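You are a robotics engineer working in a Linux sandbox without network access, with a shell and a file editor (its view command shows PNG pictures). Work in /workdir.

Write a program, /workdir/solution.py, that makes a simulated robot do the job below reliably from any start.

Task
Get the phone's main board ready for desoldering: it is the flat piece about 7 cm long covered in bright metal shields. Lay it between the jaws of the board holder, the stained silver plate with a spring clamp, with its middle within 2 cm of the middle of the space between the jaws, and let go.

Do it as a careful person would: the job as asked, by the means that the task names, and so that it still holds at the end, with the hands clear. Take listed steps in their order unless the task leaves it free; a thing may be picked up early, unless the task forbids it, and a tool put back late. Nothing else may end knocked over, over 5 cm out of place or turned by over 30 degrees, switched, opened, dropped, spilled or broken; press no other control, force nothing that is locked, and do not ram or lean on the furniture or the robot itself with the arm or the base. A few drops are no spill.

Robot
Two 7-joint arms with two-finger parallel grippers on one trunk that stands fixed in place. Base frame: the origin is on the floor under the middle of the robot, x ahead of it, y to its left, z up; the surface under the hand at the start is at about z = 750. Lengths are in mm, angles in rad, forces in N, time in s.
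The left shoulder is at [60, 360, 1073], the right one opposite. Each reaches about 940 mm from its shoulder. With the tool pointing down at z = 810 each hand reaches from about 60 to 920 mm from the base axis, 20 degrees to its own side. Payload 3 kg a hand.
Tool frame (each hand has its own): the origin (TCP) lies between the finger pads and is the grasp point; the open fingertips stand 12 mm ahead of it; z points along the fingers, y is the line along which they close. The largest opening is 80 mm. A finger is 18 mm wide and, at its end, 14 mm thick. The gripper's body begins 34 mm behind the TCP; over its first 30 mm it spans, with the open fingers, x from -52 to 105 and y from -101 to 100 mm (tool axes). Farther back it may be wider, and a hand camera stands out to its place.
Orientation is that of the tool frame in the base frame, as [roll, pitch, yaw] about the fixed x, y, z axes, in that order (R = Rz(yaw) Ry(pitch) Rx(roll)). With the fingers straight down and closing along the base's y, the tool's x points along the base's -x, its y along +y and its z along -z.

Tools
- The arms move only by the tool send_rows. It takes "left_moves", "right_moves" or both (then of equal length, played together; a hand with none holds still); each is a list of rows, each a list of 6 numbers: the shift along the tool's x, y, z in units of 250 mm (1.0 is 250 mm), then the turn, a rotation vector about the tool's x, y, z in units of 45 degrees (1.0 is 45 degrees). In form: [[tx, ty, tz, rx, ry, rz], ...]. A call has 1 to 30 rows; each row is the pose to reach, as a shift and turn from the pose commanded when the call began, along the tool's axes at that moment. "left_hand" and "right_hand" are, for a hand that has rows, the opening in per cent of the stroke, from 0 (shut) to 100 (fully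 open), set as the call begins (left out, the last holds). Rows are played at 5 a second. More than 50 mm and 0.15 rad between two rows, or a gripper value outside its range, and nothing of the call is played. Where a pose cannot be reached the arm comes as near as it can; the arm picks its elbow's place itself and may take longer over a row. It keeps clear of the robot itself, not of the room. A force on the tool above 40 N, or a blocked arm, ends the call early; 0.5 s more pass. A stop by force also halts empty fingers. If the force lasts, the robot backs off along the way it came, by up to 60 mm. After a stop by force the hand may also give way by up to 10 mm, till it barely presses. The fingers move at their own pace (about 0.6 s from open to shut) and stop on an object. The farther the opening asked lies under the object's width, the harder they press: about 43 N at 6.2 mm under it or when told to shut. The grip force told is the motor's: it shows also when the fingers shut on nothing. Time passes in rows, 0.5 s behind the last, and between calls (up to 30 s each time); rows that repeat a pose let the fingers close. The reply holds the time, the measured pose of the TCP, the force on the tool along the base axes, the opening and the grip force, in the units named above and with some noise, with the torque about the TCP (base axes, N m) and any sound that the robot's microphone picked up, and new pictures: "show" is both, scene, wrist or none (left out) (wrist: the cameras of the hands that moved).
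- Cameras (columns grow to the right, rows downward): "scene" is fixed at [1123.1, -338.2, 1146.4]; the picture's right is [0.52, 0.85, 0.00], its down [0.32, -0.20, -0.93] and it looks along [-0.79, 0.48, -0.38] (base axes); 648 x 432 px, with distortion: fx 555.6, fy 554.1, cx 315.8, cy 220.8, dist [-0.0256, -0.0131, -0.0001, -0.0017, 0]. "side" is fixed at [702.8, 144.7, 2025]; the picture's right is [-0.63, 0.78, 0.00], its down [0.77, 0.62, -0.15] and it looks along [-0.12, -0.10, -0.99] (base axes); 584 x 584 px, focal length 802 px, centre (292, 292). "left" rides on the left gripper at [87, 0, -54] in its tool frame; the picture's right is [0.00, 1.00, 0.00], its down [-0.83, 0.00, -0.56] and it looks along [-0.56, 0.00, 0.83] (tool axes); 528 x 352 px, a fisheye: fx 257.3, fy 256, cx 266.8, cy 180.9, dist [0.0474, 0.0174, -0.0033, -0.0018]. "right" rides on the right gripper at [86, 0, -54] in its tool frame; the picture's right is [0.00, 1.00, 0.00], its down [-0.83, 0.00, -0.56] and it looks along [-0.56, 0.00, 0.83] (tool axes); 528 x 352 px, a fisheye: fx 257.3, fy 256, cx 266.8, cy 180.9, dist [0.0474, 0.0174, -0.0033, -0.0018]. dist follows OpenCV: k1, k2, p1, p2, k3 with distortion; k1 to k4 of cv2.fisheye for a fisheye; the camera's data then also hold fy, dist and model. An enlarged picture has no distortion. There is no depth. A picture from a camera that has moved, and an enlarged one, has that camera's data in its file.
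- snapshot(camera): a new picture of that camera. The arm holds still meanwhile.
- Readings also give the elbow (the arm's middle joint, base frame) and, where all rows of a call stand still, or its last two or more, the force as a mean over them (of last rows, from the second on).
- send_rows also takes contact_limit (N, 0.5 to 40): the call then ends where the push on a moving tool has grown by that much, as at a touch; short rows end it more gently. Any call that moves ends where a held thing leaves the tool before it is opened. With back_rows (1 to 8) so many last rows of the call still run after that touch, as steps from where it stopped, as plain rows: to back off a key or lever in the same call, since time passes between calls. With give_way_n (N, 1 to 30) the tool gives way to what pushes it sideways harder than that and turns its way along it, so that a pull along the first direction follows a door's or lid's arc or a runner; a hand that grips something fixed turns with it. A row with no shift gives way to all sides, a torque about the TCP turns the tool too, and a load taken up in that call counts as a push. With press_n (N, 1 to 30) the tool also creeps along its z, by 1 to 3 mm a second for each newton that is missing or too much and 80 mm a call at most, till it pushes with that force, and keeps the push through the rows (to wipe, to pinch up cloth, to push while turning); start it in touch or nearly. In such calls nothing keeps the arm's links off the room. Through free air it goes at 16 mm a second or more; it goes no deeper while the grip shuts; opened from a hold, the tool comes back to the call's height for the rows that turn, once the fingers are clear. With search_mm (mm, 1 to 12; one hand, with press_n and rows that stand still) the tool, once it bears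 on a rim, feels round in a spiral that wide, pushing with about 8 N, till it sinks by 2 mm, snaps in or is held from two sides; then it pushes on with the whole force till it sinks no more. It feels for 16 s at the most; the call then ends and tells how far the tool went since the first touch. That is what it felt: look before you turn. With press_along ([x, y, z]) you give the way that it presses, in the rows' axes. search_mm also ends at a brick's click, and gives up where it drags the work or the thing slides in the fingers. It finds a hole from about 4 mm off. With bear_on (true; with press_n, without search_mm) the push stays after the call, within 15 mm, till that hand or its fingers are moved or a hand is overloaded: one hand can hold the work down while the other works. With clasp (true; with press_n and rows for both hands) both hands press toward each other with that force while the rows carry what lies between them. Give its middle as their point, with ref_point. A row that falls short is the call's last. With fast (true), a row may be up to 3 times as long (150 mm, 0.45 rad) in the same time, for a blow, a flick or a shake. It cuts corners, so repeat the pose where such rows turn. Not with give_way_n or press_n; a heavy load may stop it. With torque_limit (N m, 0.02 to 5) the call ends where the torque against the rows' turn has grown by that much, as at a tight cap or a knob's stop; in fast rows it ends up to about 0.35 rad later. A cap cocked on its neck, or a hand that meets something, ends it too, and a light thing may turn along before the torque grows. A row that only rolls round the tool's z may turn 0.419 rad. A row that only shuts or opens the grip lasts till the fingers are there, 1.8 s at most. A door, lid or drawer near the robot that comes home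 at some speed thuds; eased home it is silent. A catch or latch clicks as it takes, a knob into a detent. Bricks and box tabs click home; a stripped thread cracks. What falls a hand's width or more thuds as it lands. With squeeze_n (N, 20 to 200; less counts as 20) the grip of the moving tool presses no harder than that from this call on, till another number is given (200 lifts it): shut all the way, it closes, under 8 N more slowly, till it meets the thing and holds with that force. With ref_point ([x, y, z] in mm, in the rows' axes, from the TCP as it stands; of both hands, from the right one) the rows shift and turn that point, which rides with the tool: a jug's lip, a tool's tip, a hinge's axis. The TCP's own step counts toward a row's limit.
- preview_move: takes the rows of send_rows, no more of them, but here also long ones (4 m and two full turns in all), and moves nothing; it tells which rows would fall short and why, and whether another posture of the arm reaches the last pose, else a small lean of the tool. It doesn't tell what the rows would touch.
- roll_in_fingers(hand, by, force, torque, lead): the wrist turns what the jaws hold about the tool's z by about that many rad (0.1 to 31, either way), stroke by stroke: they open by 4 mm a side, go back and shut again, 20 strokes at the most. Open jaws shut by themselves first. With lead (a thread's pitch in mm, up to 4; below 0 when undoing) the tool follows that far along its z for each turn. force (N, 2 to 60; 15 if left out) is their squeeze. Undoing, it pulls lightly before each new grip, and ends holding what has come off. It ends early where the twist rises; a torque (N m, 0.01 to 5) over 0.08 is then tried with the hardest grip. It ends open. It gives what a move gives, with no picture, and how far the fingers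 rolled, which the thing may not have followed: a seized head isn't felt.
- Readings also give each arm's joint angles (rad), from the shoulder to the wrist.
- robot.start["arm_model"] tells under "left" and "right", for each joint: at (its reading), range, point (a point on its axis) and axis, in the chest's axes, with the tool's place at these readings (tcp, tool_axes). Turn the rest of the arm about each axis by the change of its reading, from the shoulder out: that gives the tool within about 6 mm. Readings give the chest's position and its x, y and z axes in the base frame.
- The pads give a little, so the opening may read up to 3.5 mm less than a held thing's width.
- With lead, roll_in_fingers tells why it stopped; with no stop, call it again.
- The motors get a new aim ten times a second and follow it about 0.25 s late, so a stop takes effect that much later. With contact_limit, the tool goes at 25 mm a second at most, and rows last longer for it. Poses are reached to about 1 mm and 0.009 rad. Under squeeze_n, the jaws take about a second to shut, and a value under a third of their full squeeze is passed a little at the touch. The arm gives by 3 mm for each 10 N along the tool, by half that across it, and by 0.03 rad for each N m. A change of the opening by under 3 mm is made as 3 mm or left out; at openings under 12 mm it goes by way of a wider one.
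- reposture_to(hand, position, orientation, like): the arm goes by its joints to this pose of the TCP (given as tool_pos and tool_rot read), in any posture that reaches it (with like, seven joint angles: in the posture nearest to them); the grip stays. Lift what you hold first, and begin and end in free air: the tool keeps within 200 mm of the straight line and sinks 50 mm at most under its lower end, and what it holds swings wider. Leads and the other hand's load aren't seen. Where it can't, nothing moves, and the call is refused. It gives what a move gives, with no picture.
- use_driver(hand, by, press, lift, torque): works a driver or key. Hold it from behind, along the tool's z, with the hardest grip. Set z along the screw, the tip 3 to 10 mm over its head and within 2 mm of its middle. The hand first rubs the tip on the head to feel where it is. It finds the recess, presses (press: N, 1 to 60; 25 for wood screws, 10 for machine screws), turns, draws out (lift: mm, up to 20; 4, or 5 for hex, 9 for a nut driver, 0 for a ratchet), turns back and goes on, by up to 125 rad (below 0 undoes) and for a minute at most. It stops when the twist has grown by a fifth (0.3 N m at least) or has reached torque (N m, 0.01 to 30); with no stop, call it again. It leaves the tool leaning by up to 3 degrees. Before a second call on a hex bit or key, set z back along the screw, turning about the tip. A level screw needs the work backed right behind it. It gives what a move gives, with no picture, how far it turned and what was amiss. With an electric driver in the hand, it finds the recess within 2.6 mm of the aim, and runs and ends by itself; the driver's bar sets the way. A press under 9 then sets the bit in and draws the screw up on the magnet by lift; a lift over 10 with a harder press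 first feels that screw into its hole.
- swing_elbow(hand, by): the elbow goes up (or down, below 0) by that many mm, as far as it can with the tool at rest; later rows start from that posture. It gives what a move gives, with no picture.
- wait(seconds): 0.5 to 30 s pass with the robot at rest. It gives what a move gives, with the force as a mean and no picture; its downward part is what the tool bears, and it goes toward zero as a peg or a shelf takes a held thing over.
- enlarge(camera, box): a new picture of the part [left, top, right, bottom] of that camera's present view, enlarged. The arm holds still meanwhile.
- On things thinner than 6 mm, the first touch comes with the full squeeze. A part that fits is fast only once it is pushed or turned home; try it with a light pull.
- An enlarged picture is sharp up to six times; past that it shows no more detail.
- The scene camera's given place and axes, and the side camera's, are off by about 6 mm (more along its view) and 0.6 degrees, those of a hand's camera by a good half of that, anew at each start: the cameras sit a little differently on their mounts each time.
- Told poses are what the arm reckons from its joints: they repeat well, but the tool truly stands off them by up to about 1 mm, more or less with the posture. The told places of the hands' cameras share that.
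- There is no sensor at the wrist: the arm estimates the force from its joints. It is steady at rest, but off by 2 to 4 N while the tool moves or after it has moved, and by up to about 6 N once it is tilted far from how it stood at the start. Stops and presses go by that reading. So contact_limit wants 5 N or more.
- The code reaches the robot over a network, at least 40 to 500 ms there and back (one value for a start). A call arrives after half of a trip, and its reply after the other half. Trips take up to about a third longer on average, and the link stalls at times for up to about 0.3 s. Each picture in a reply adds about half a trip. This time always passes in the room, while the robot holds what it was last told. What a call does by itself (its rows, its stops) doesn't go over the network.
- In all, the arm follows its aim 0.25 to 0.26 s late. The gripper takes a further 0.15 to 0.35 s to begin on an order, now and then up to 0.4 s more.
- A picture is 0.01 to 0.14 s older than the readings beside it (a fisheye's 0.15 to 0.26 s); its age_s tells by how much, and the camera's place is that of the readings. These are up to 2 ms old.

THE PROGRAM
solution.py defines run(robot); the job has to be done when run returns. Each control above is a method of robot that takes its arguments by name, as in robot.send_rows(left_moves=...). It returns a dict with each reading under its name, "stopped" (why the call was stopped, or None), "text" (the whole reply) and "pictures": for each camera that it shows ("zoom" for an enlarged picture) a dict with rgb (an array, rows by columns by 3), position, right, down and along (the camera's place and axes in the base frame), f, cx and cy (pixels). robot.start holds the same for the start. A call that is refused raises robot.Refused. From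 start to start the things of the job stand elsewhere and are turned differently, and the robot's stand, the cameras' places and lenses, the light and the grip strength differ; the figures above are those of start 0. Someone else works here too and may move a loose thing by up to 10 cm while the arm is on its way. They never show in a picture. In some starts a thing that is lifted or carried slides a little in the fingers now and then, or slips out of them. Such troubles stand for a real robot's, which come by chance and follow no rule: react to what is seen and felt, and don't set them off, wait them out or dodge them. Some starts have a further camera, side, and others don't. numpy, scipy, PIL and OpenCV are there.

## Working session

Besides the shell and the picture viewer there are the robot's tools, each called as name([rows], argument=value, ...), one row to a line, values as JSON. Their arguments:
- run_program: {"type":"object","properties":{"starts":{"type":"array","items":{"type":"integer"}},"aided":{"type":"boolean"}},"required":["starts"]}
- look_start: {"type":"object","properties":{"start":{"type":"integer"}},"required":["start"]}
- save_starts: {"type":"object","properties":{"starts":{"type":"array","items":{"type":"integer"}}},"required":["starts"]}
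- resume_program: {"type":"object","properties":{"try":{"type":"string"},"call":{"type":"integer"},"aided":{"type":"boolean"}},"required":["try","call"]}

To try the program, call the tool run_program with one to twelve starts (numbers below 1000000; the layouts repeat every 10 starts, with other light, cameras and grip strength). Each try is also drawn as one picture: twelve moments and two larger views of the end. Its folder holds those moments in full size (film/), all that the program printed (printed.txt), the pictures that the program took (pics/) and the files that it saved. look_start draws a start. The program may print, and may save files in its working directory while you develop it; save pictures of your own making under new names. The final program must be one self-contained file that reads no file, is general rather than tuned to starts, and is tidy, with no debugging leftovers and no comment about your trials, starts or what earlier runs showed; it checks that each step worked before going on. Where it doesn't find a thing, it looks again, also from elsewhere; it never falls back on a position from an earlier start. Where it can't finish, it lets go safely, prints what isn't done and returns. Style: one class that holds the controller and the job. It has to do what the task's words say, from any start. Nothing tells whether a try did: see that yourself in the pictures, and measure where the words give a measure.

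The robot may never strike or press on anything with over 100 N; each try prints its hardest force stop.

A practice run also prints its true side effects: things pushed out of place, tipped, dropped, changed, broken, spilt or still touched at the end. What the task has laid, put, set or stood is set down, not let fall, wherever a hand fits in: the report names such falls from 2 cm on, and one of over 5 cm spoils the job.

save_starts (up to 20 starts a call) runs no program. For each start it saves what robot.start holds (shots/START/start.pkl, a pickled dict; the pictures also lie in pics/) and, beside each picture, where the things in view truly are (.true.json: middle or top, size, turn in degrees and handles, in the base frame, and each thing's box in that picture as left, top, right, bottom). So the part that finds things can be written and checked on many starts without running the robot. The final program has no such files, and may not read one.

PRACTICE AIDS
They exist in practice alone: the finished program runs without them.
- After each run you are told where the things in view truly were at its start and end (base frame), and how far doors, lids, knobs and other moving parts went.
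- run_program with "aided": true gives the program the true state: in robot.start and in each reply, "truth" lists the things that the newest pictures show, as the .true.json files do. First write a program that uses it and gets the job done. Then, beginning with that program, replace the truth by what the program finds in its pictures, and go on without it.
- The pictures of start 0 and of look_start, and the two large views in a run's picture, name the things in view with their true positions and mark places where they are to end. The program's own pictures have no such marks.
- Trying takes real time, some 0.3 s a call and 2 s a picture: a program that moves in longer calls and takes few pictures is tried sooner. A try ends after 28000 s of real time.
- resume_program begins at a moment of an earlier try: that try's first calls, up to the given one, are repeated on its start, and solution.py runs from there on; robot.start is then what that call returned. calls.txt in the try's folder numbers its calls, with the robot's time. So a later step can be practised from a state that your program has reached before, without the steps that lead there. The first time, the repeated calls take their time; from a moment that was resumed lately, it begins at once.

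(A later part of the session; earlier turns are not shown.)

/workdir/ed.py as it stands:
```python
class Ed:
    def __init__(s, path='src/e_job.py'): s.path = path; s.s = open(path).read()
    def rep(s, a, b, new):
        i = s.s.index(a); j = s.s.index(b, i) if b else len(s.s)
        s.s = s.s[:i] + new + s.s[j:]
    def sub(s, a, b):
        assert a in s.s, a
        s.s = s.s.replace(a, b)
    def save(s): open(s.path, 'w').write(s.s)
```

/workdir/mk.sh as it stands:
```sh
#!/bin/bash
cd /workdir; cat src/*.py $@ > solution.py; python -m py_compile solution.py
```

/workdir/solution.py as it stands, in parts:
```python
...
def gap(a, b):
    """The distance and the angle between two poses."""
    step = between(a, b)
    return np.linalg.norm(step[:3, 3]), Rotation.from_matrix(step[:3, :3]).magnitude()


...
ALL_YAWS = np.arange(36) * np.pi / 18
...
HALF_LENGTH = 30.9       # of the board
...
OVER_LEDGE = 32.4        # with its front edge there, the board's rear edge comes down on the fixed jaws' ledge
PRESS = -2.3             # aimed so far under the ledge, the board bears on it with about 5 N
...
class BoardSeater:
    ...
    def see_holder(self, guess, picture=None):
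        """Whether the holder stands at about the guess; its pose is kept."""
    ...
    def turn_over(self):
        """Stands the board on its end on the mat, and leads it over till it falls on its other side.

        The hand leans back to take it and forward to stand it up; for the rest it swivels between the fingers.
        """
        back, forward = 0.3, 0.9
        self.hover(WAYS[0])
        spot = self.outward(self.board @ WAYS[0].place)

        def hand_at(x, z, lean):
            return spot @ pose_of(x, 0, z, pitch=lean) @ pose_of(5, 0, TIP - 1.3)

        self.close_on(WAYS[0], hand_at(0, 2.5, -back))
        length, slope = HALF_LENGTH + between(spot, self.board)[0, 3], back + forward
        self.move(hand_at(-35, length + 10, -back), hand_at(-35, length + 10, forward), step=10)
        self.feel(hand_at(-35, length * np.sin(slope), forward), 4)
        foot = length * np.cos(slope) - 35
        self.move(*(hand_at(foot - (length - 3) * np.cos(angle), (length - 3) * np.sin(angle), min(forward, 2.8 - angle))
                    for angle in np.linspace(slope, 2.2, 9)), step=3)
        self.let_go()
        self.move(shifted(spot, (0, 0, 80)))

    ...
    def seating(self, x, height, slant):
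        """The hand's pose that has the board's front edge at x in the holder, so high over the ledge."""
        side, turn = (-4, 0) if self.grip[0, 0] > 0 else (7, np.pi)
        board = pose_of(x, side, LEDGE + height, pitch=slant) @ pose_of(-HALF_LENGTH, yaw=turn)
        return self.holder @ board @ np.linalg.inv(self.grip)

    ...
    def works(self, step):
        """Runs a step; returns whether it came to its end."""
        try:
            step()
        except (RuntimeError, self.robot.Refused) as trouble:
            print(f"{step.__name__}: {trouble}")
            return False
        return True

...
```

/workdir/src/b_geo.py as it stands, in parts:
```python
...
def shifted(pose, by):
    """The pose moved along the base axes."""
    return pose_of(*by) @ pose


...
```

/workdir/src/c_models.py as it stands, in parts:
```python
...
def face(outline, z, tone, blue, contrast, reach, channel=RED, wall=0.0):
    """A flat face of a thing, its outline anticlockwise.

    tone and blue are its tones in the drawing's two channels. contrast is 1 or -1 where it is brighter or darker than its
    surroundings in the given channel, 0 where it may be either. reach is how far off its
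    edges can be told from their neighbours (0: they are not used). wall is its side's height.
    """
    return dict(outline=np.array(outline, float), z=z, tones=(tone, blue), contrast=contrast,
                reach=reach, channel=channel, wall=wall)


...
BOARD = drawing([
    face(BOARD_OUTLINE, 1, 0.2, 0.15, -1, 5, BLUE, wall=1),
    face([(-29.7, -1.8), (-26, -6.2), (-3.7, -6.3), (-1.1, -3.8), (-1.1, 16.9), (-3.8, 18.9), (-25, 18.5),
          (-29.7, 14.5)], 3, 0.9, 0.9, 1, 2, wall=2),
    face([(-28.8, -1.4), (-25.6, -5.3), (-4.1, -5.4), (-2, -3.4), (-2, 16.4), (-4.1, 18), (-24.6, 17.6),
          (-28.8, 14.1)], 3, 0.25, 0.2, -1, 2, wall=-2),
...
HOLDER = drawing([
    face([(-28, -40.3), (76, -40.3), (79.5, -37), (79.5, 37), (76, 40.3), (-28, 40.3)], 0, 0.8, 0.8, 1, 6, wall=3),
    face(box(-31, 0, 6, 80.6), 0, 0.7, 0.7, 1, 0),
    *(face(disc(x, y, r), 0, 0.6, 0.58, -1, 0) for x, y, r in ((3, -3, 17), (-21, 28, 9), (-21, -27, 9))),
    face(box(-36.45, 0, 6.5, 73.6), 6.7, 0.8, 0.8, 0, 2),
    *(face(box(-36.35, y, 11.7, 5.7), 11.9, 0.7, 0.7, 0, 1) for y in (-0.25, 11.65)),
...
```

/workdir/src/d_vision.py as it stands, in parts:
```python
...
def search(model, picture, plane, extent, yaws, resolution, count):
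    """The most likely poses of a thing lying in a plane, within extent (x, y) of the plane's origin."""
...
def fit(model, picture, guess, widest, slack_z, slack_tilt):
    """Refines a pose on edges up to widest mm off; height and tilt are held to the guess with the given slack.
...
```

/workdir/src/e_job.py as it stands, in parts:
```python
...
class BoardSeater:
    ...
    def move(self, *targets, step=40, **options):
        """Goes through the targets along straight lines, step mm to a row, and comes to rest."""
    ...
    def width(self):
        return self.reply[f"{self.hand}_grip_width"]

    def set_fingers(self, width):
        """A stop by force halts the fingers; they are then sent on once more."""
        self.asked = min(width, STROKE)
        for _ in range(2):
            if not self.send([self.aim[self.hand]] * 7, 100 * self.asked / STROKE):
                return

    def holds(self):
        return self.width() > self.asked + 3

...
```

run_program(starts=[48,41,24,42,10,13], aided=true)

```text
start 48: the program ran to its end; ended at 774 s after 450 calls; force stops 0; side effects: none; picture: runs/040_start48/film.png
truly, at the start (base frame, mm): phone main board middle [616.0, -245.0, 754.0], turned -90.0 degrees; holder jaws top [543.0, 215.0, 772.0], turned -64.0 degrees; ring light thumbscrew middle [538.0, 357.0, 971.0], turned to -0.0 degrees (shut 0.0, open 360.0); focus knob middle [661.0, 324.0, 965.0], turned to -0.2 degrees (shut -300.0, open 300.0); zoom knob middle [522.0, 377.0, 997.0], turned to 0.0 degrees (shut 0.0, open 270.0); microscope head middle [562.0, 400.0, 1048.0], slid to -0.0 (shut -20.0, open 20.0); holder jaw middle [569.0, 228.0, 771.0], slid to -3.0 (shut -3.0, open 8.0); copper wick end middle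 [550.0, 256.0, 765.0], turned to 0.0 degrees (shut -60.0, open 60.0); board holder middle [560.0, 223.0, 769.0], turned -64.0 degrees; copper wick middle middle [540.0, 269.0, 764.0], turned to 0.2 degrees (shut -60.0, open 60.0); solder paste jar middle [566.0, 320.0, 775.0], turned 10.0 degrees; copper wick root middle [528.0, 281.0, 763.0], turned to 2.2 degrees (shut -60.0, open 60.0); solder wick spool middle [511.0, 305.0, 764.0], turned -90.0 degrees; glue tube cap middle [666.0, 226.0, 776.0], turned 174.0 degrees; black screwdriver middle [644.0, 234.0, 768.0], turned -174.0 degrees; soldering iron middle [471.0, 255.0, 764.0], turned 180.0 degrees
truly, at the end (base frame, mm): phone main board middle [572.0, -199.0, 754.0], turned 1.0 degrees; holder jaws top [543.0, 215.0, 772.0], turned -64.0 degrees; plastic pry pick middle [545.0, -100.0, 753.0], turned -90.0 degrees; stencil case middle [512.0, -100.0, 754.0], turned -90.0 degrees; phone battery middle [617.0, -80.0, 760.0], turned -91.0 degrees; opened phone middle [629.0, -82.0, 757.0], turned -91.0 degrees; marker pen middle [703.0, -128.0, 757.0], turned -1.0 degrees; earpiece speaker middle [554.0, -52.0, 754.0], turned -89.0 degrees; flux syringe cap middle [529.0, -40.0, 762.0], turned 118.0 degrees; flux syringe middle [562.0, -22.0, 762.0], turned 118.0 degrees; marker pen cap middle [703.0, -78.0, 757.0], turned -1.0 degrees; purple screwdriver middle [721.0, -97.0, 757.0], turned 2.0 degrees; grey screwdriver middle [528.0, -7.0, 761.0], turned 125.0 degrees; vibration motor middle [681.0, -43.0, 754.0], turned -90.0 degrees; tweezers arm middle [727.0, -89.0, 757.0], turned to -0.0 degrees (shut 0.0, open 3.0); flex cable middle [633.0, -11.0, 755.0], turned -90.0 degrees
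truly, parts that move: ring light thumbscrew turns from 0 (shut) to 360 (open) degrees: -0 at the start, -0 to -0 on the way, -0 at the end; focus knob turns from -300 (shut) to 300 (open) degrees: -0.2 at the start, -0.2 to -0.2 on the way, -0.2 at the end; zoom knob turns from 0 (shut) to 270 (open) degrees: 0 at the start, 0 to 0 on the way, 0 at the end; microscope head slides from -20 (shut) to 20 (open) mm: -0 at the start, -0 to -0 on the way, -0 at the end; holder jaw slides from -3 (shut) to 8 (open) mm: -3 at the start, -3 to -3 on the way, -3 at the end; copper wick end turns from -60 (shut) to 60 (open) degrees: 0 at the start, 0 to 0 on the way, 0 at the end; copper wick middle turns from -60 (shut) to 60 (open) degrees: 0.2 at the start, 0.2 to 0.2 on the way, 0.2 at the end; copper wick root turns from -60 (shut) to 60 (open) degrees: 2.2 at the start, 2.2 to 2.2 on the way, 2.2 at the end

start 41: the program ran to its end; ended at 741 s after 453 calls; force stops 3, the hardest at 40 N; side effects: none; picture: runs/040_start41/film.png
truly, at the start (base frame, mm): phone main board middle [588.0, -278.0, 754.0], turned -90.0 degrees; holder jaws top [543.0, 165.0, 772.0], turned -64.0 degrees; focus knob middle [661.0, 274.0, 965.0], turned to -0.2 degrees (shut -300.0, open 300.0); ring light thumbscrew middle [538.0, 307.0, 971.0], turned to -0.0 degrees (shut 0.0, open 360.0); microscope head middle [562.0, 350.0, 1048.0], slid to -0.0 (shut -20.0, open 20.0); zoom knob middle [522.0, 327.0, 997.0], turned to 0.0 degrees (shut 0.0, open 270.0); ring light switch middle [630.0, 388.0, 1023.0], turned to 44.0 degrees (shut 0.0, open 44.0); glue tube cap middle [666.0, 176.0, 776.0], turned 174.0 degrees; holder jaw middle [569.0, 178.0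, 771.0], slid to -3.0 (shut -3.0, open 8.0); plastic pry pick middle [545.0, -150.0, 753.0], turned -90.0 degrees; black screwdriver middle [644.0, 184.0, 768.0], turned -174.0 degrees; stencil case middle [512.0, -150.0, 754.0], turned -90.0 degrees; glue tube middle [672.0, 235.0, 772.0], turned 174.0 degrees; board holder middle [560.0, 173.0, 769.0], turned -64.0 degrees; alcohol bottle cap middle [697.0, -38.0, 868.0], turned -138.0 degrees; phone battery middle [617.0, -130.0, 760.0], turned -91.0 degrees
truly, at the end (base frame, mm): phone main board middle [533.0, -247.0, 754.0], turned -126.0 degrees; holder jaws top [543.0, 165.0, 772.0], turned -64.0 degrees; plastic pry pick middle [545.0, -150.0, 753.0], turned -90.0 degrees; stencil case middle [512.0, -150.0, 754.0], turned -90.0 degrees; phone battery middle [617.0, -130.0, 760.0], turned -91.0 degrees; opened phone middle [628.0, -132.0, 757.0], turned -91.0 degrees; earpiece speaker middle [554.0, -102.0, 754.0], turned -89.0 degrees; flux syringe cap middle [529.0, -90.0, 762.0], turned 118.0 degrees; marker pen middle [703.0, -178.0, 757.0], turned -1.0 degrees; flux syringe middle [562.0, -72.0, 762.0], turned 118.0 degrees; grey screwdriver middle [528.0, -57.0, 761.0], turned 125.0 degrees; marker pen cap middle [703.0, -128.0, 757.0], turned -1.0 degrees; flex cable middle [633.0, -61.0, 755.0], turned -90.0 degrees; vibration motor middle [681.0, -93.0, 754.0], turned -90.0 degrees; purple screwdriver middle [721.0, -147.0, 757.0], turned 2.0 degrees; tweezers arm middle [727.0, -139.0, 757.0], turned to -0.0 degrees (shut 0.0, open 3.0)
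truly, parts that move: focus knob turns from -300 (shut) to 300 (open) degrees: -0.2 at the start, -0.2 to -0.2 on the way, -0.2 at the end; ring light thumbscrew turns from 0 (shut) to 360 (open) degrees: -0 at the start, -0 to -0 on the way, -0 at the end; microscope head slides from -20 (shut) to 20 (open) mm: -0 at the start, -0 to -0 on the way, -0 at the end; zoom knob turns from 0 (shut) to 270 (open) degrees: 0 at the start, 0 to 0 on the way, 0 at the end; ring light switch turns from 0 (shut) to 44 (open) degrees: 44 at the start, 44 to 44 on the way, 44 at the end; holder jaw slides from -3 (shut) to 8 (open) mm: -3 at the start, -3 to -3 on the way, -3 at the end; tweezers arm turns from 0 (shut) to 3 (open) degrees: -0 at the start, -0 to -0 on the way, -0 at the end; copper wick root turns from -60 (shut) to 60 (open) degrees: 2.2 at the start, 2.2 to 2.2 on the way, 2.2 at the end

start 24: the program crashed; ended at 432 s after 252 calls; force stops 3, the hardest at 40 N; side effects: none; picture: runs/040_start24/film.png
truly, at the start (base frame, mm): phone main board middle [581.0, -258.0, 754.0], turned -90.0 degrees; holder jaws top [543.0, 215.0, 772.0], turned -64.0 degrees; ring light thumbscrew middle [538.0, 357.0, 971.0], turned to -0.0 degrees (shut 0.0, open 360.0); zoom knob middle [522.0, 377.0, 997.0], turned to 0.0 degrees (shut 0.0, open 270.0); microscope head middle [562.0, 400.0, 1048.0], slid to -0.0 (shut -20.0, open 20.0); focus knob middle [661.0, 324.0, 965.0], turned to -0.2 degrees (shut -300.0, open 300.0); marker pen middle [703.0, -128.0, 757.0], turned -1.0 degrees; phone battery middle [617.0, -80.0, 760.0], turned -91.0 degrees; opened phone middle [629.0, -82.0, 757.0], turned -91.0 degrees; plastic pry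 pick middle [545.0, -100.0, 753.0], turned -90.0 degrees; alcohol bottle cap middle [697.0, 12.0, 868.0], turned -138.0 degrees; stencil case middle [512.0, -100.0, 754.0], turned -90.0 degrees; marker pen cap middle [703.0, -78.0, 757.0], turned -1.0 degrees; steel dipping dish middle [705.0, -360.0, 764.0], turned -90.0 degrees; purple screwdriver middle [721.0, -97.0, 757.0], turned 2.0 degrees; tweezers arm middle [727.0, -89.0, 757.0], turned to -0.0 degrees (shut 0.0, open 3.0)
truly, at the end (base frame, mm): phone main board middle [646.0, -213.0, 754.0], turned -120.0 degrees; holder jaws top [543.0, 215.0, 772.0], turned -64.0 degrees; plastic pry pick middle [545.0, -100.0, 753.0], turned -90.0 degrees; stencil case middle [512.0, -100.0, 754.0], turned -90.0 degrees; phone battery middle [617.0, -80.0, 760.0], turned -91.0 degrees; opened phone middle [629.0, -82.0, 757.0], turned -91.0 degrees; marker pen middle [703.0, -128.0, 757.0], turned -1.0 degrees; earpiece speaker middle [554.0, -52.0, 754.0], turned -89.0 degrees; flux syringe cap middle [529.0, -40.0, 762.0], turned 118.0 degrees; flux syringe middle [562.0, -22.0, 762.0], turned 118.0 degrees; marker pen cap middle [703.0, -78.0, 757.0], turned -1.0 degrees; purple screwdriver middle [721.0, -97.0, 757.0], turned 2.0 degrees; grey screwdriver middle [528.0, -7.0, 761.0], turned 125.0 degrees; vibration motor middle [681.0, -43.0, 754.0], turned -90.0 degrees; tweezers arm middle [727.0, -89.0, 757.0], turned to -0.0 degrees (shut 0.0, open 3.0); tweezers middle [727.0, -82.0, 754.0], turned -177.0 degrees
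truly, parts that move: ring light thumbscrew turns from 0 (shut) to 360 (open) degrees: -0 at the start, -0 to -0 on the way, -0 at the end; zoom knob turns from 0 (shut) to 270 (open) degrees: 0 at the start, 0 to 0 on the way, 0 at the end; microscope head slides from -20 (shut) to 20 (open) mm: -0 at the start, -0 to -0 on the way, -0 at the end; focus knob turns from -300 (shut) to 300 (open) degrees: -0.2 at the start, -0.2 to -0.2 on the way, -0.2 at the end; tweezers arm turns from 0 (shut) to 3 (open) degrees: -0 at the start, -0 to -0 on the way, -0 at the end; holder jaw slides from -3 (shut) to 8 (open) mm: -3 at the start, -3 to -3 on the way, -3 at the end; copper wick end turns from -60 (shut) to 60 (open) degrees: 0 at the start, 0 to 0 on the way, 0 at the end; copper wick root turns from -60 (shut) to 60 (open) degrees: 2.2 at the start, 2.2 to 2.2 on the way, 2.2 at the end
Traceback (most recent call last):
  File "solution.py", line 1086, in run
    if i == 4: s.change_hand('left'); s.hover(WAYS[0]); s.gauge()
                                      ~~~~~~~^^^^^^^^^
  File "solution.py", line 672, in hover
    raise RuntimeError("the board has moved")
RuntimeError: the board has moved

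start 42: the program ran to its end; ended at 764 s after 423 calls; force stops 0; side effects: none; picture: runs/040_start42/film.png
truly, at the start (base frame, mm): phone main board middle [607.0, -195.0, 754.0], turned -90.0 degrees; holder jaws top [543.0, 265.0, 772.0], turned -64.0 degrees; ring light thumbscrew middle [538.0, 407.0, 971.0], turned to -0.0 degrees (shut 0.0, open 360.0); zoom knob middle [522.0, 427.0, 997.0], turned to 0.0 degrees (shut 0.0, open 270.0); microscope head middle [562.0, 450.0, 1048.0], slid to -0.0 (shut -20.0, open 20.0); focus knob middle [661.0, 374.0, 965.0], turned to -0.2 degrees (shut -300.0, open 300.0); soldering iron middle [471.0, 305.0, 764.0], turned 180.0 degrees; holder jaw middle [569.0, 278.0, 771.0], slid to -3.0 (shut -3.0, open 8.0); board holder middle [560.0, 273.0, 769.0], turned -64.0 degrees; solder wick spool middle [511.0, 355.0, 764.0], turned -90.0 degrees; solder paste jar middle [566.0, 370.0, 775.0], turned 10.0 degrees; black screwdriver middle [644.0, 284.0, 768.0], turned -174.0 degrees; stencil case middle [512.0, -50.0, 754.0], turned -90.0 degrees; glue tube cap middle [666.0, 276.0, 776.0], turned 174.0 degrees; plastic pry pick middle [545.0, -50.0, 753.0], turned -90.0 degrees; green chip middle [608.0, 394.0, 761.0], turned -94.0 degrees
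truly, at the end (base frame, mm): phone main board middle [598.0, -139.0, 754.0], turned 126.0 degrees; holder jaws top [543.0, 265.0, 772.0], turned -64.0 degrees; plastic pry pick middle [545.0, -50.0, 753.0], turned -90.0 degrees; phone battery middle [617.0, -30.0, 760.0], turned -91.0 degrees; opened phone middle [629.0, -32.0, 757.0], turned -91.0 degrees; marker pen middle [703.0, -78.0, 757.0], turned -1.0 degrees; stencil case middle [512.0, -50.0, 754.0], turned -90.0 degrees; earpiece speaker middle [554.0, -2.0, 754.0], turned -89.0 degrees; marker pen cap middle [703.0, -28.0, 757.0], turned -1.0 degrees; purple screwdriver middle [721.0, -47.0, 757.0], turned 2.0 degrees; tweezers arm middle [727.0, -39.0, 757.0], turned to -0.0 degrees (shut 0.0, open 3.0); tweezers middle [727.0, -32.0, 754.0], turned -177.0 degrees; flux syringe cap middle [529.0, 10.0, 762.0], turned 118.0 degrees; vibration motor middle [681.0, 7.0, 754.0], turned -90.0 degrees; flux syringe middle [562.0, 28.0, 762.0], turned 118.0 degrees; flex cable middle [633.0, 39.0, 755.0], turned -90.0 degrees
truly, parts that move: ring light thumbscrew turns from 0 (shut) to 360 (open) degrees: -0 at the start, -0 to -0 on the way, -0 at the end; zoom knob turns from 0 (shut) to 270 (open) degrees: 0 at the start, 0 to 0 on the way, 0 at the end; microscope head slides from -20 (shut) to 20 (open) mm: -0 at the start, -0 to -0 on the way, -0 at the end; focus knob turns from -300 (shut) to 300 (open) degrees: -0.2 at the start, -0.2 to -0.2 on the way, -0.2 at the end; holder jaw slides from -3 (shut) to 8 (open) mm: -3 at the start, -3 to -3 on the way, -3 at the end; plate temperature dial turns from 0 (shut) to 270 (open) degrees: 0 at the start, 0 to 0 on the way, 0 at the end; copper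 wick root turns from -60 (shut) to 60 (open) degrees: 2.2 at the start, 2.2 to 2.2 on the way, 2.2 at the end; copper wick middle turns from -60 (shut) to 60 (open) degrees: 0.2 at the start, 0.2 to 0.2 on the way, 0.2 at the end

start 10: the program ran to its end; ended at 796 s after 456 calls; force stops 1, the hardest at 40 N; side effects: none; picture: runs/040_start10/film.png
truly, at the start (base frame, mm): phone main board middle [612.0, -195.0, 754.0], turned -90.0 degrees; holder jaws top [543.0, 265.0, 772.0], turned -64.0 degrees; focus knob middle [661.0, 374.0, 965.0], turned to -0.2 degrees (shut -300.0, open 300.0); ring light thumbscrew middle [538.0, 407.0, 971.0], turned to -0.0 degrees (shut 0.0, open 360.0); zoom knob middle [522.0, 427.0, 997.0], turned to 0.0 degrees (shut 0.0, open 270.0); microscope head middle [562.0, 450.0, 1048.0], slid to -0.0 (shut -20.0, open 20.0); glue tube cap middle [666.0, 276.0, 776.0], turned 174.0 degrees; alcohol bottle cap middle [697.0, 62.0, 868.0], turned -138.0 degrees; black screwdriver middle [644.0, 285.0, 768.0], turned -174.0 degrees; holder jaw middle [569.0, 278.0, 771.0], slid to -3.0 (shut -3.0, open 8.0); glue tube middle [672.0, 335.0, 772.0], turned 174.0 degrees; clear dust cap middle [731.0, 220.0, 771.0], turned -85.0 degrees; remover needle cap middle [706.0, 325.0, 772.0], turned 57.0 degrees; glue remover bottle middle [737.0, 304.0, 772.0], turned 57.0 degrees; board holder middle [560.0, 273.0, 769.0], turned -64.0 degrees; steel dipping dish middle [705.0, -310.0, 764.0], turned -90.0 degrees
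truly, at the end (base frame, mm): phone main board middle [607.0, -148.0, 754.0], turned 171.0 degrees; holder jaws top [543.0, 265.0, 772.0], turned -64.0 degrees; marker pen middle [703.0, -78.0, 757.0], turned -1.0 degrees; opened phone middle [629.0, -32.0, 757.0], turned -91.0 degrees; phone battery middle [617.0, -30.0, 760.0], turned -91.0 degrees; plastic pry pick middle [545.0, -50.0, 753.0], turned -90.0 degrees; stencil case middle [512.0, -50.0, 754.0], turned -90.0 degrees; marker pen cap middle [703.0, -28.0, 757.0], turned -1.0 degrees; earpiece speaker middle [554.0, -2.0, 754.0], turned -89.0 degrees; purple screwdriver middle [721.0, -47.0, 757.0], turned 2.0 degrees; tweezers arm middle [727.0, -39.0, 757.0], turned to -0.0 degrees (shut 0.0, open 3.0); tweezers middle [727.0, -32.0, 754.0], turned -177.0 degrees; vibration motor middle [681.0, 7.0, 754.0], turned -90.0 degrees; flux syringe cap middle [529.0, 10.0, 762.0], turned 118.0 degrees; flux syringe middle [562.0, 28.0, 762.0], turned 118.0 degrees; iron stand middle [785.0, -85.0, 772.0], turned -90.0 degrees
truly, parts that move: focus knob turns from -300 (shut) to 300 (open) degrees: -0.2 at the start, -0.2 to -0.2 on the way, -0.2 at the end; ring light thumbscrew turns from 0 (shut) to 360 (open) degrees: -0 at the start, -0 to -0 on the way, -0 at the end; zoom knob turns from 0 (shut) to 270 (open) degrees: 0 at the start, 0 to 0 on the way, 0 at the end; microscope head slides from -20 (shut) to 20 (open) mm: -0 at the start, -0 to -0 on the way, -0 at the end; holder jaw slides from -3 (shut) to 8 (open) mm: -3 at the start, -3 to -3 on the way, -3 at the end; iron temperature dial turns from 0 (shut) to 270 (open) degrees: 180 at the start, 180 to 180 on the way, 180 at the end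; plate temperature dial turns from 0 (shut) to 270 (open) degrees: 0 at the start, 0 to 0 on the way, 0 at the end; copper wick root turns from -60 (shut) to 60 (open) degrees: 2.2 at the start, 2.2 to 2.2 on the way, 2.2 at the end

start 13: the program ran to its end; ended at 733 s after 449 calls; force stops 1, the hardest at 40 N; side effects: none; picture: runs/040_start13/film.png
truly, at the start (base frame, mm): phone main board middle [584.0, -218.0, 754.0], turned -90.0 degrees; holder jaws top [543.0, 215.0, 772.0], turned -64.0 degrees; focus knob middle [661.0, 324.0, 965.0], turned to -0.2 degrees (shut -300.0, open 300.0); ring light thumbscrew middle [538.0, 357.0, 971.0], turned to -0.0 degrees (shut 0.0, open 360.0); microscope head middle [562.0, 400.0, 1048.0], slid to -0.0 (shut -20.0, open 20.0); zoom knob middle [522.0, 377.0, 997.0], turned to 0.0 degrees (shut 0.0, open 270.0); ring light switch middle [630.0, 439.0, 1023.0], turned to 44.0 degrees (shut 0.0, open 44.0); stencil case middle [512.0, -100.0, 754.0], turned -90.0 degrees; plastic pry pick middle [545.0, -100.0, 753.0], turned -90.0 degrees; flux syringe cap middle [529.0, -40.0, 762.0], turned 118.0 degrees; glue tube cap middle [666.0, 226.0, 776.0], turned 174.0 degrees; earpiece speaker middle [554.0, -52.0, 754.0], turned -89.0 degrees; holder jaw middle [569.0, 228.0, 771.0], slid to -3.0 (shut -3.0, open 8.0); black screwdriver middle [644.0, 235.0, 768.0], turned -174.0 degrees; phone battery middle [617.0, -80.0, 760.0], turned -91.0 degrees; grey screwdriver middle [528.0, -7.0, 761.0], turned 125.0 degrees
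truly, at the end (base frame, mm): phone main board middle [565.0, -199.0, 754.0], turned 170.0 degrees; holder jaws top [543.0, 215.0, 772.0], turned -64.0 degrees; plastic pry pick middle [545.0, -100.0, 753.0], turned -90.0 degrees; stencil case middle [512.0, -100.0, 754.0], turned -90.0 degrees; phone battery middle [617.0, -80.0, 760.0], turned -91.0 degrees; opened phone middle [629.0, -82.0, 757.0], turned -91.0 degrees; earpiece speaker middle [554.0, -52.0, 754.0], turned -89.0 degrees; marker pen middle [703.0, -128.0, 757.0], turned -1.0 degrees; flux syringe cap middle [529.0, -40.0, 762.0], turned 118.0 degrees; flux syringe middle [562.0, -22.0, 762.0], turned 118.0 degrees; marker pen cap middle [703.0, -78.0, 757.0], turned -1.0 degrees; grey screwdriver middle [528.0, -7.0, 761.0], turned 125.0 degrees; purple screwdriver middle [721.0, -97.0, 757.0], turned 2.0 degrees; vibration motor middle [681.0, -43.0, 754.0], turned -90.0 degrees; tweezers arm middle [727.0, -89.0, 757.0], turned to -0.0 degrees (shut 0.0, open 3.0); tweezers middle [727.0, -82.0, 754.0], turned -177.0 degrees
truly, parts that move: focus knob turns from -300 (shut) to 300 (open) degrees: -0.2 at the start, -0.2 to -0.2 on the way, -0.2 at the end; ring light thumbscrew turns from 0 (shut) to 360 (open) degrees: -0 at the start, -0 to -0 on the way, -0 at the end; microscope head slides from -20 (shut) to 20 (open) mm: -0 at the start, -0 to -0 on the way, -0 at the end; zoom knob turns from 0 (shut) to 270 (open) degrees: 0 at the start, 0 to 0 on the way, 0 at the end; ring light switch turns from 0 (shut) to 44 (open) degrees: 44 at the start, 44 to 44 on the way, 44 at the end; holder jaw slides from -3 (shut) to 8 (open) mm: -3 at the start, -3 to -3 on the way, -3 at the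 end; tweezers arm turns from 0 (shut) to 3 (open) degrees: -0 at the start, -0 to -0 on the way, -0 at the end; copper wick middle turns from -60 (shut) to 60 (open) degrees: 0.2 at the start, 0.2 to 0.2 on the way, 0.2 at the end
```

```bash
cd /workdir && python - <<'EOF'
import glob,re,collections,numpy as np
R=collections.defaultdict(list)
for f in glob.glob('runs/040_start*/notes.txt'):
    cur=None
    for l in open(f):
        w=l.split()
        if w[2]=='TRY': cur=dict(v=tuple(w[3:6]),lim=0,gz=None,w=None,lost=0,w0=None,h=w[1]); R[cur['v']].append(cur)
        elif cur is not None:
            if 'its limit' in l: cur['lim']+=1
            if w[2]=='GOT': cur.update(w0=float(w[3]),w=float(w[4]),gf=float(w[5]),gz=float(w[6]))
            if w[2]=='FAIL' and 'left the tool' in l: cur['lost']+=1
for v,L in R.items():
    g=[c for c in L if c['gz'] is not None]
    print(v,len(L),'limit',sum(c['lim'] for c in L),'lost',sum(c['lost'] for c in L),'wall',sum(c['w']<36 for c in g),'gz %.2f'%np.mean([c['gz'] for c in g]),'w0',np.percentile([c['w0'] for c in g],[0,50,100]),'gf',np.mean([c['gf'] for c in g]).round(1))
EOF
```

```text
('3.50', '3', '45') 44 limit 5 lost 10 wall 0 gz -12.55 w0 [41.6 42.2 42.6] gf 32.1
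('3.50', '1.30', '200') 44 limit 1 lost 6 wall 1 gz -12.60 w0 [40.  40.3 40.7] gf 32.2
('2', '3', '200') 44 limit 2 lost 2 wall 0 gz -12.25 w0 [41.8 42.2 42.6] gf 32.1
```

```bash
cd /workdir && cat > e1.py <<'EOF'
from ed import Ed
e = Ed()
e.sub('''        self.set_fingers(way.width + 3)
        if stands and over < 1.5:
            self.move(shifted(self.aim[self.hand], (0, 0, -3.5)))''', '''        self.set_fingers(way.width + 2)
        if stands and over < 1.5:
            self.move(shifted(self.aim[self.hand], (0, 0, -2)))''')
e.sub('''        return self.width() > self.asked + 3

''', '''        return self.width() > self.asked + 3

    def check_hold(self):
        if not self.holds():
            raise RuntimeError("the board has left the hand")

''')
e.sub('''        if not self.holds():
            raise RuntimeError("the board has not come along")
''', '''        self.check_hold()
''')
e.sub('''        for _ in range(3):
            self.move(*(tips @''', '''        for _ in range(3):
            self.check_hold()
            self.move(*(tips @''')
e.save()
EOF
PYTHONPATH=. python e1.py; awk 'length>120 {print FILENAME": "FNR": "length": "$0}' src/*.py
```

```text
src/c_models.py: 20: 122:     tone and blue are its tones in the drawing's two channels. contrast is 1 or -1 where it is brighter or darker than its
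src/d_vision.py: 90: 124:     miss = steps[best] + (steps[1] - steps[0]) * np.clip((after - before) / (4 * peak - 2 * (before + after) + 1e-6), -1, 1)
src/e_job.py: 8: 124:     fits = [fit(model, picture, start, widest, slack_z, slack_tilt) for start, widest in ((pose, 4), (pose, 2), (guess, 2))]
src/e_job.py: 238: 121:         found = any(self.see_holder(guess) for _, guess in search(HOLDER, picture, plane, (extent,) * 2, ALL_YAWS, 3, 4))
src/e_job.py: 354: 121:         return way.drawback + cost + sum(1 if np.less(gap(pose, self.board), (6, 0.1)).all() else 0.3 for pose in misses)
src/e_job.py: 527: 121:         self.move(*(hand_at(foot - (length - 3) * np.cos(angle), (length - 3) * np.sin(angle), min(forward, 2.8 - angle))
src/e_job.py: 579: 127:         self.move(shifted(self.seating(OVER_LEDGE, PRESS, 0.03), lead), self.seating(HALF_LENGTH, PRESS / 1.5, -0.007), step=1)
src/e_job.py: 584: 123:         if self.side is not BOARD or np.hypot(*(self.board - self.holder)[:2, 3]) > 80 or not self.see_holder(self.holder):
```

```bash
cd /workdir && cat > e1.py <<'EOF'
from ed import Ed
e = Ed('src/c_models.py')
e.rep('    tone and blue are its tones', '    """\n    return dict(outline', '''    tone and blue are its tones in the drawing's two channels. contrast is 1 or -1 where it is brighter or
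    darker than its surroundings in the given channel, 0 where it may be either. reach is how far off its
    edges can be told from their neighbours (0: they are not used). wall is its side's height.
''')
e.save()
e = Ed('src/d_vision.py')
e.sub('''    miss = steps[best] + (steps[1] - steps[0]) * np.clip((after - before) / (4 * peak - 2 * (before + after) + 1e-6), -1, 1)
''', '''    summit = np.clip((after - before) / (4 * peak - 2 * (before + after) + 1e-6), -1, 1)
    miss = steps[best] + summit * (steps[1] - steps[0])
''')
e.save()
e = Ed()
e.sub('''    fits = [fit(model, picture, start, widest, slack_z, slack_tilt) for start, widest in ((pose, 4), (pose, 2), (guess, 2))]
''', '''    fits = [fit(model, picture, start, widest, slack_z, slack_tilt)
            for start, widest in ((pose, 4), (pose, 2), (guess, 2))]
''')
e.sub('''        found = any(self.see_holder(guess) for _, guess in search(HOLDER, picture, plane, (extent,) * 2, ALL_YAWS, 3, 4))
''', '''        guesses = search(HOLDER, picture, plane, (extent,) * 2, ALL_YAWS, 3, 4)
        found = any(self.see_holder(guess) for _, guess in guesses)
''')
e.sub('''        return way.drawback + cost + sum(1 if np.less(gap(pose, self.board), (6, 0.1)).all() else 0.3 for pose in misses)
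''', '''        cost += sum(1 if np.less(gap(pose, self.board), (6, 0.1)).all() else 0.3 for pose in misses)
        return way.drawback + cost
''')
e.sub('''        foot = length * np.cos(slope) - 35
        self.move(*(hand_at(foot - (length - 3) * np.cos(angle), (length - 3) * np.sin(angle), min(forward, 2.8 - angle))
''', '''        foot, radius = length * np.cos(slope) - 35, length - 3
        self.move(*(hand_at(foot - radius * np.cos(angle), radius * np.sin(angle), min(forward, 2.8 - angle))
''')
e.sub('''        self.move(shifted(self.seating(OVER_LEDGE, PRESS, 0.03), lead), self.seating(HALF_LENGTH, PRESS / 1.5, -0.007), step=1)
''', '''        self.move(shifted(self.seating(OVER_LEDGE, PRESS, 0.03), lead),
                  self.seating(HALF_LENGTH, PRESS / 1.5, -0.007), step=1)
''')
e.sub('''        if self.side is not BOARD or np.hypot(*(self.board - self.holder)[:2, 3]) > 80 or not self.see_holder(self.holder):
''', '''        near = np.hypot(*(self.board - self.holder)[:2, 3]) < 80
        if not (self.side is BOARD and near and self.see_holder(self.holder)):
''')
e.sub("except (RuntimeError, self.robot.Refused) as trouble:", "except (RuntimeError, cv2.error, self.robot.Refused) as trouble:")
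e.save()
EOF
PYTHONPATH=. python e1.py; awk 'length>120 {print FILENAME": "FNR": "length": "$0}' src/*.py; ./mk.sh; python -m pyflakes solution.py 2>&1 | head; wc -l solution.py; grep -n "#" solution.py | cut -c1-150 | head -70
```

```text
python3.13: No module named pyflakes
1001 solution.py
14:# ---------------------------------------------------------------- geometry
95:# ---------------------------------------------------------------- drawings
97:# A picture's channels; in the middle one, plain grey stays dark even beside the blue mat's shadows.
139:# The board: origin in the middle of its underside, x along it, the tabs toward -y.
163:# The board lying upside down, turned over about its y axis.
167:# The holder: origin on its plate midway between the jaws, x toward the sprung jaw.
180:# ---------------------------------------------------------------- finding a drawing in a picture
365:# ---------------------------------------------------------------- the job
369:REACH = 775              # from a shoulder, level, with the fingers down
370:BENCH_Z = 753            # about where the mat lies; the pictures and the fingers find the rest
372:TOOL_Z = BENCH_Z + 17    # the tops of the slim tools on the mat
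373:CARRY_Z = BENCH_Z + 52   # the board passes just over the things on the mat
375:TIP = 12                 # the fingertips ahead of the TCP
376:HALF_LENGTH = 30.9       # of the board
377:THICKNESS = 3            # of the board with its shields
378:LEDGE = 7.8              # the floor of the jaws' grooves over the holder's plate
379:OVER_LEDGE = 32.4        # with its front edge there, the board's rear edge comes down on the fixed jaws' ledge
380:PRESS = -2.3             # aimed so far under the ledge, the board bears on it with about 5 N
381:SLANT = np.radians(7)    # of the board as its front edge goes into the sprung jaw
382:CROSSWISE = -0.7         # the board's yaw on its way
383:FINGER = 14              # thickness
386:SEARCHES = 4             # of the whole bench, by the two hands in turn
389:# Ways to take the board: the place between the fingers in the board's axes, the board's width there,
390:# the room left beside each edge, whether it only serves to make that room, and what speaks against it.
398:# Each hand's way from the bench to its place of rest; the left one keeps off the microscope.
413:        self.hand = "right"      # the one at work
414:        self.sight_error = {}    # how far off each hand's camera sees things, in the hand's axes, as found by touch
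415:        self.asked = STROKE      # the opening that the fingers were last sent to
417:        self.side = BOARD        # the one that lies up
420:        self.blanks = 0          # searches in a row that have found nothing
422:        self.marks = None        # the details on the board
423:        self.picture = None      # the last one that showed the board
424:        self.grip = None         # the board's pose in the hand, while it is held
425:        self.taken = None        # the hand's pose when it took the board
426:        self.tried = []          # the ways that have missed since the board was last lifted, with its pose then
427:        self.rest = None         # a clear spot on the mat
428:        self.lane = None         # where the holder was found; the way there runs along y, in front of all tall things
430:    # -------- moving
527:    # -------- looking
649:    # -------- taking the board
878:    # -------- seating it
938:    # -------- the whole
```

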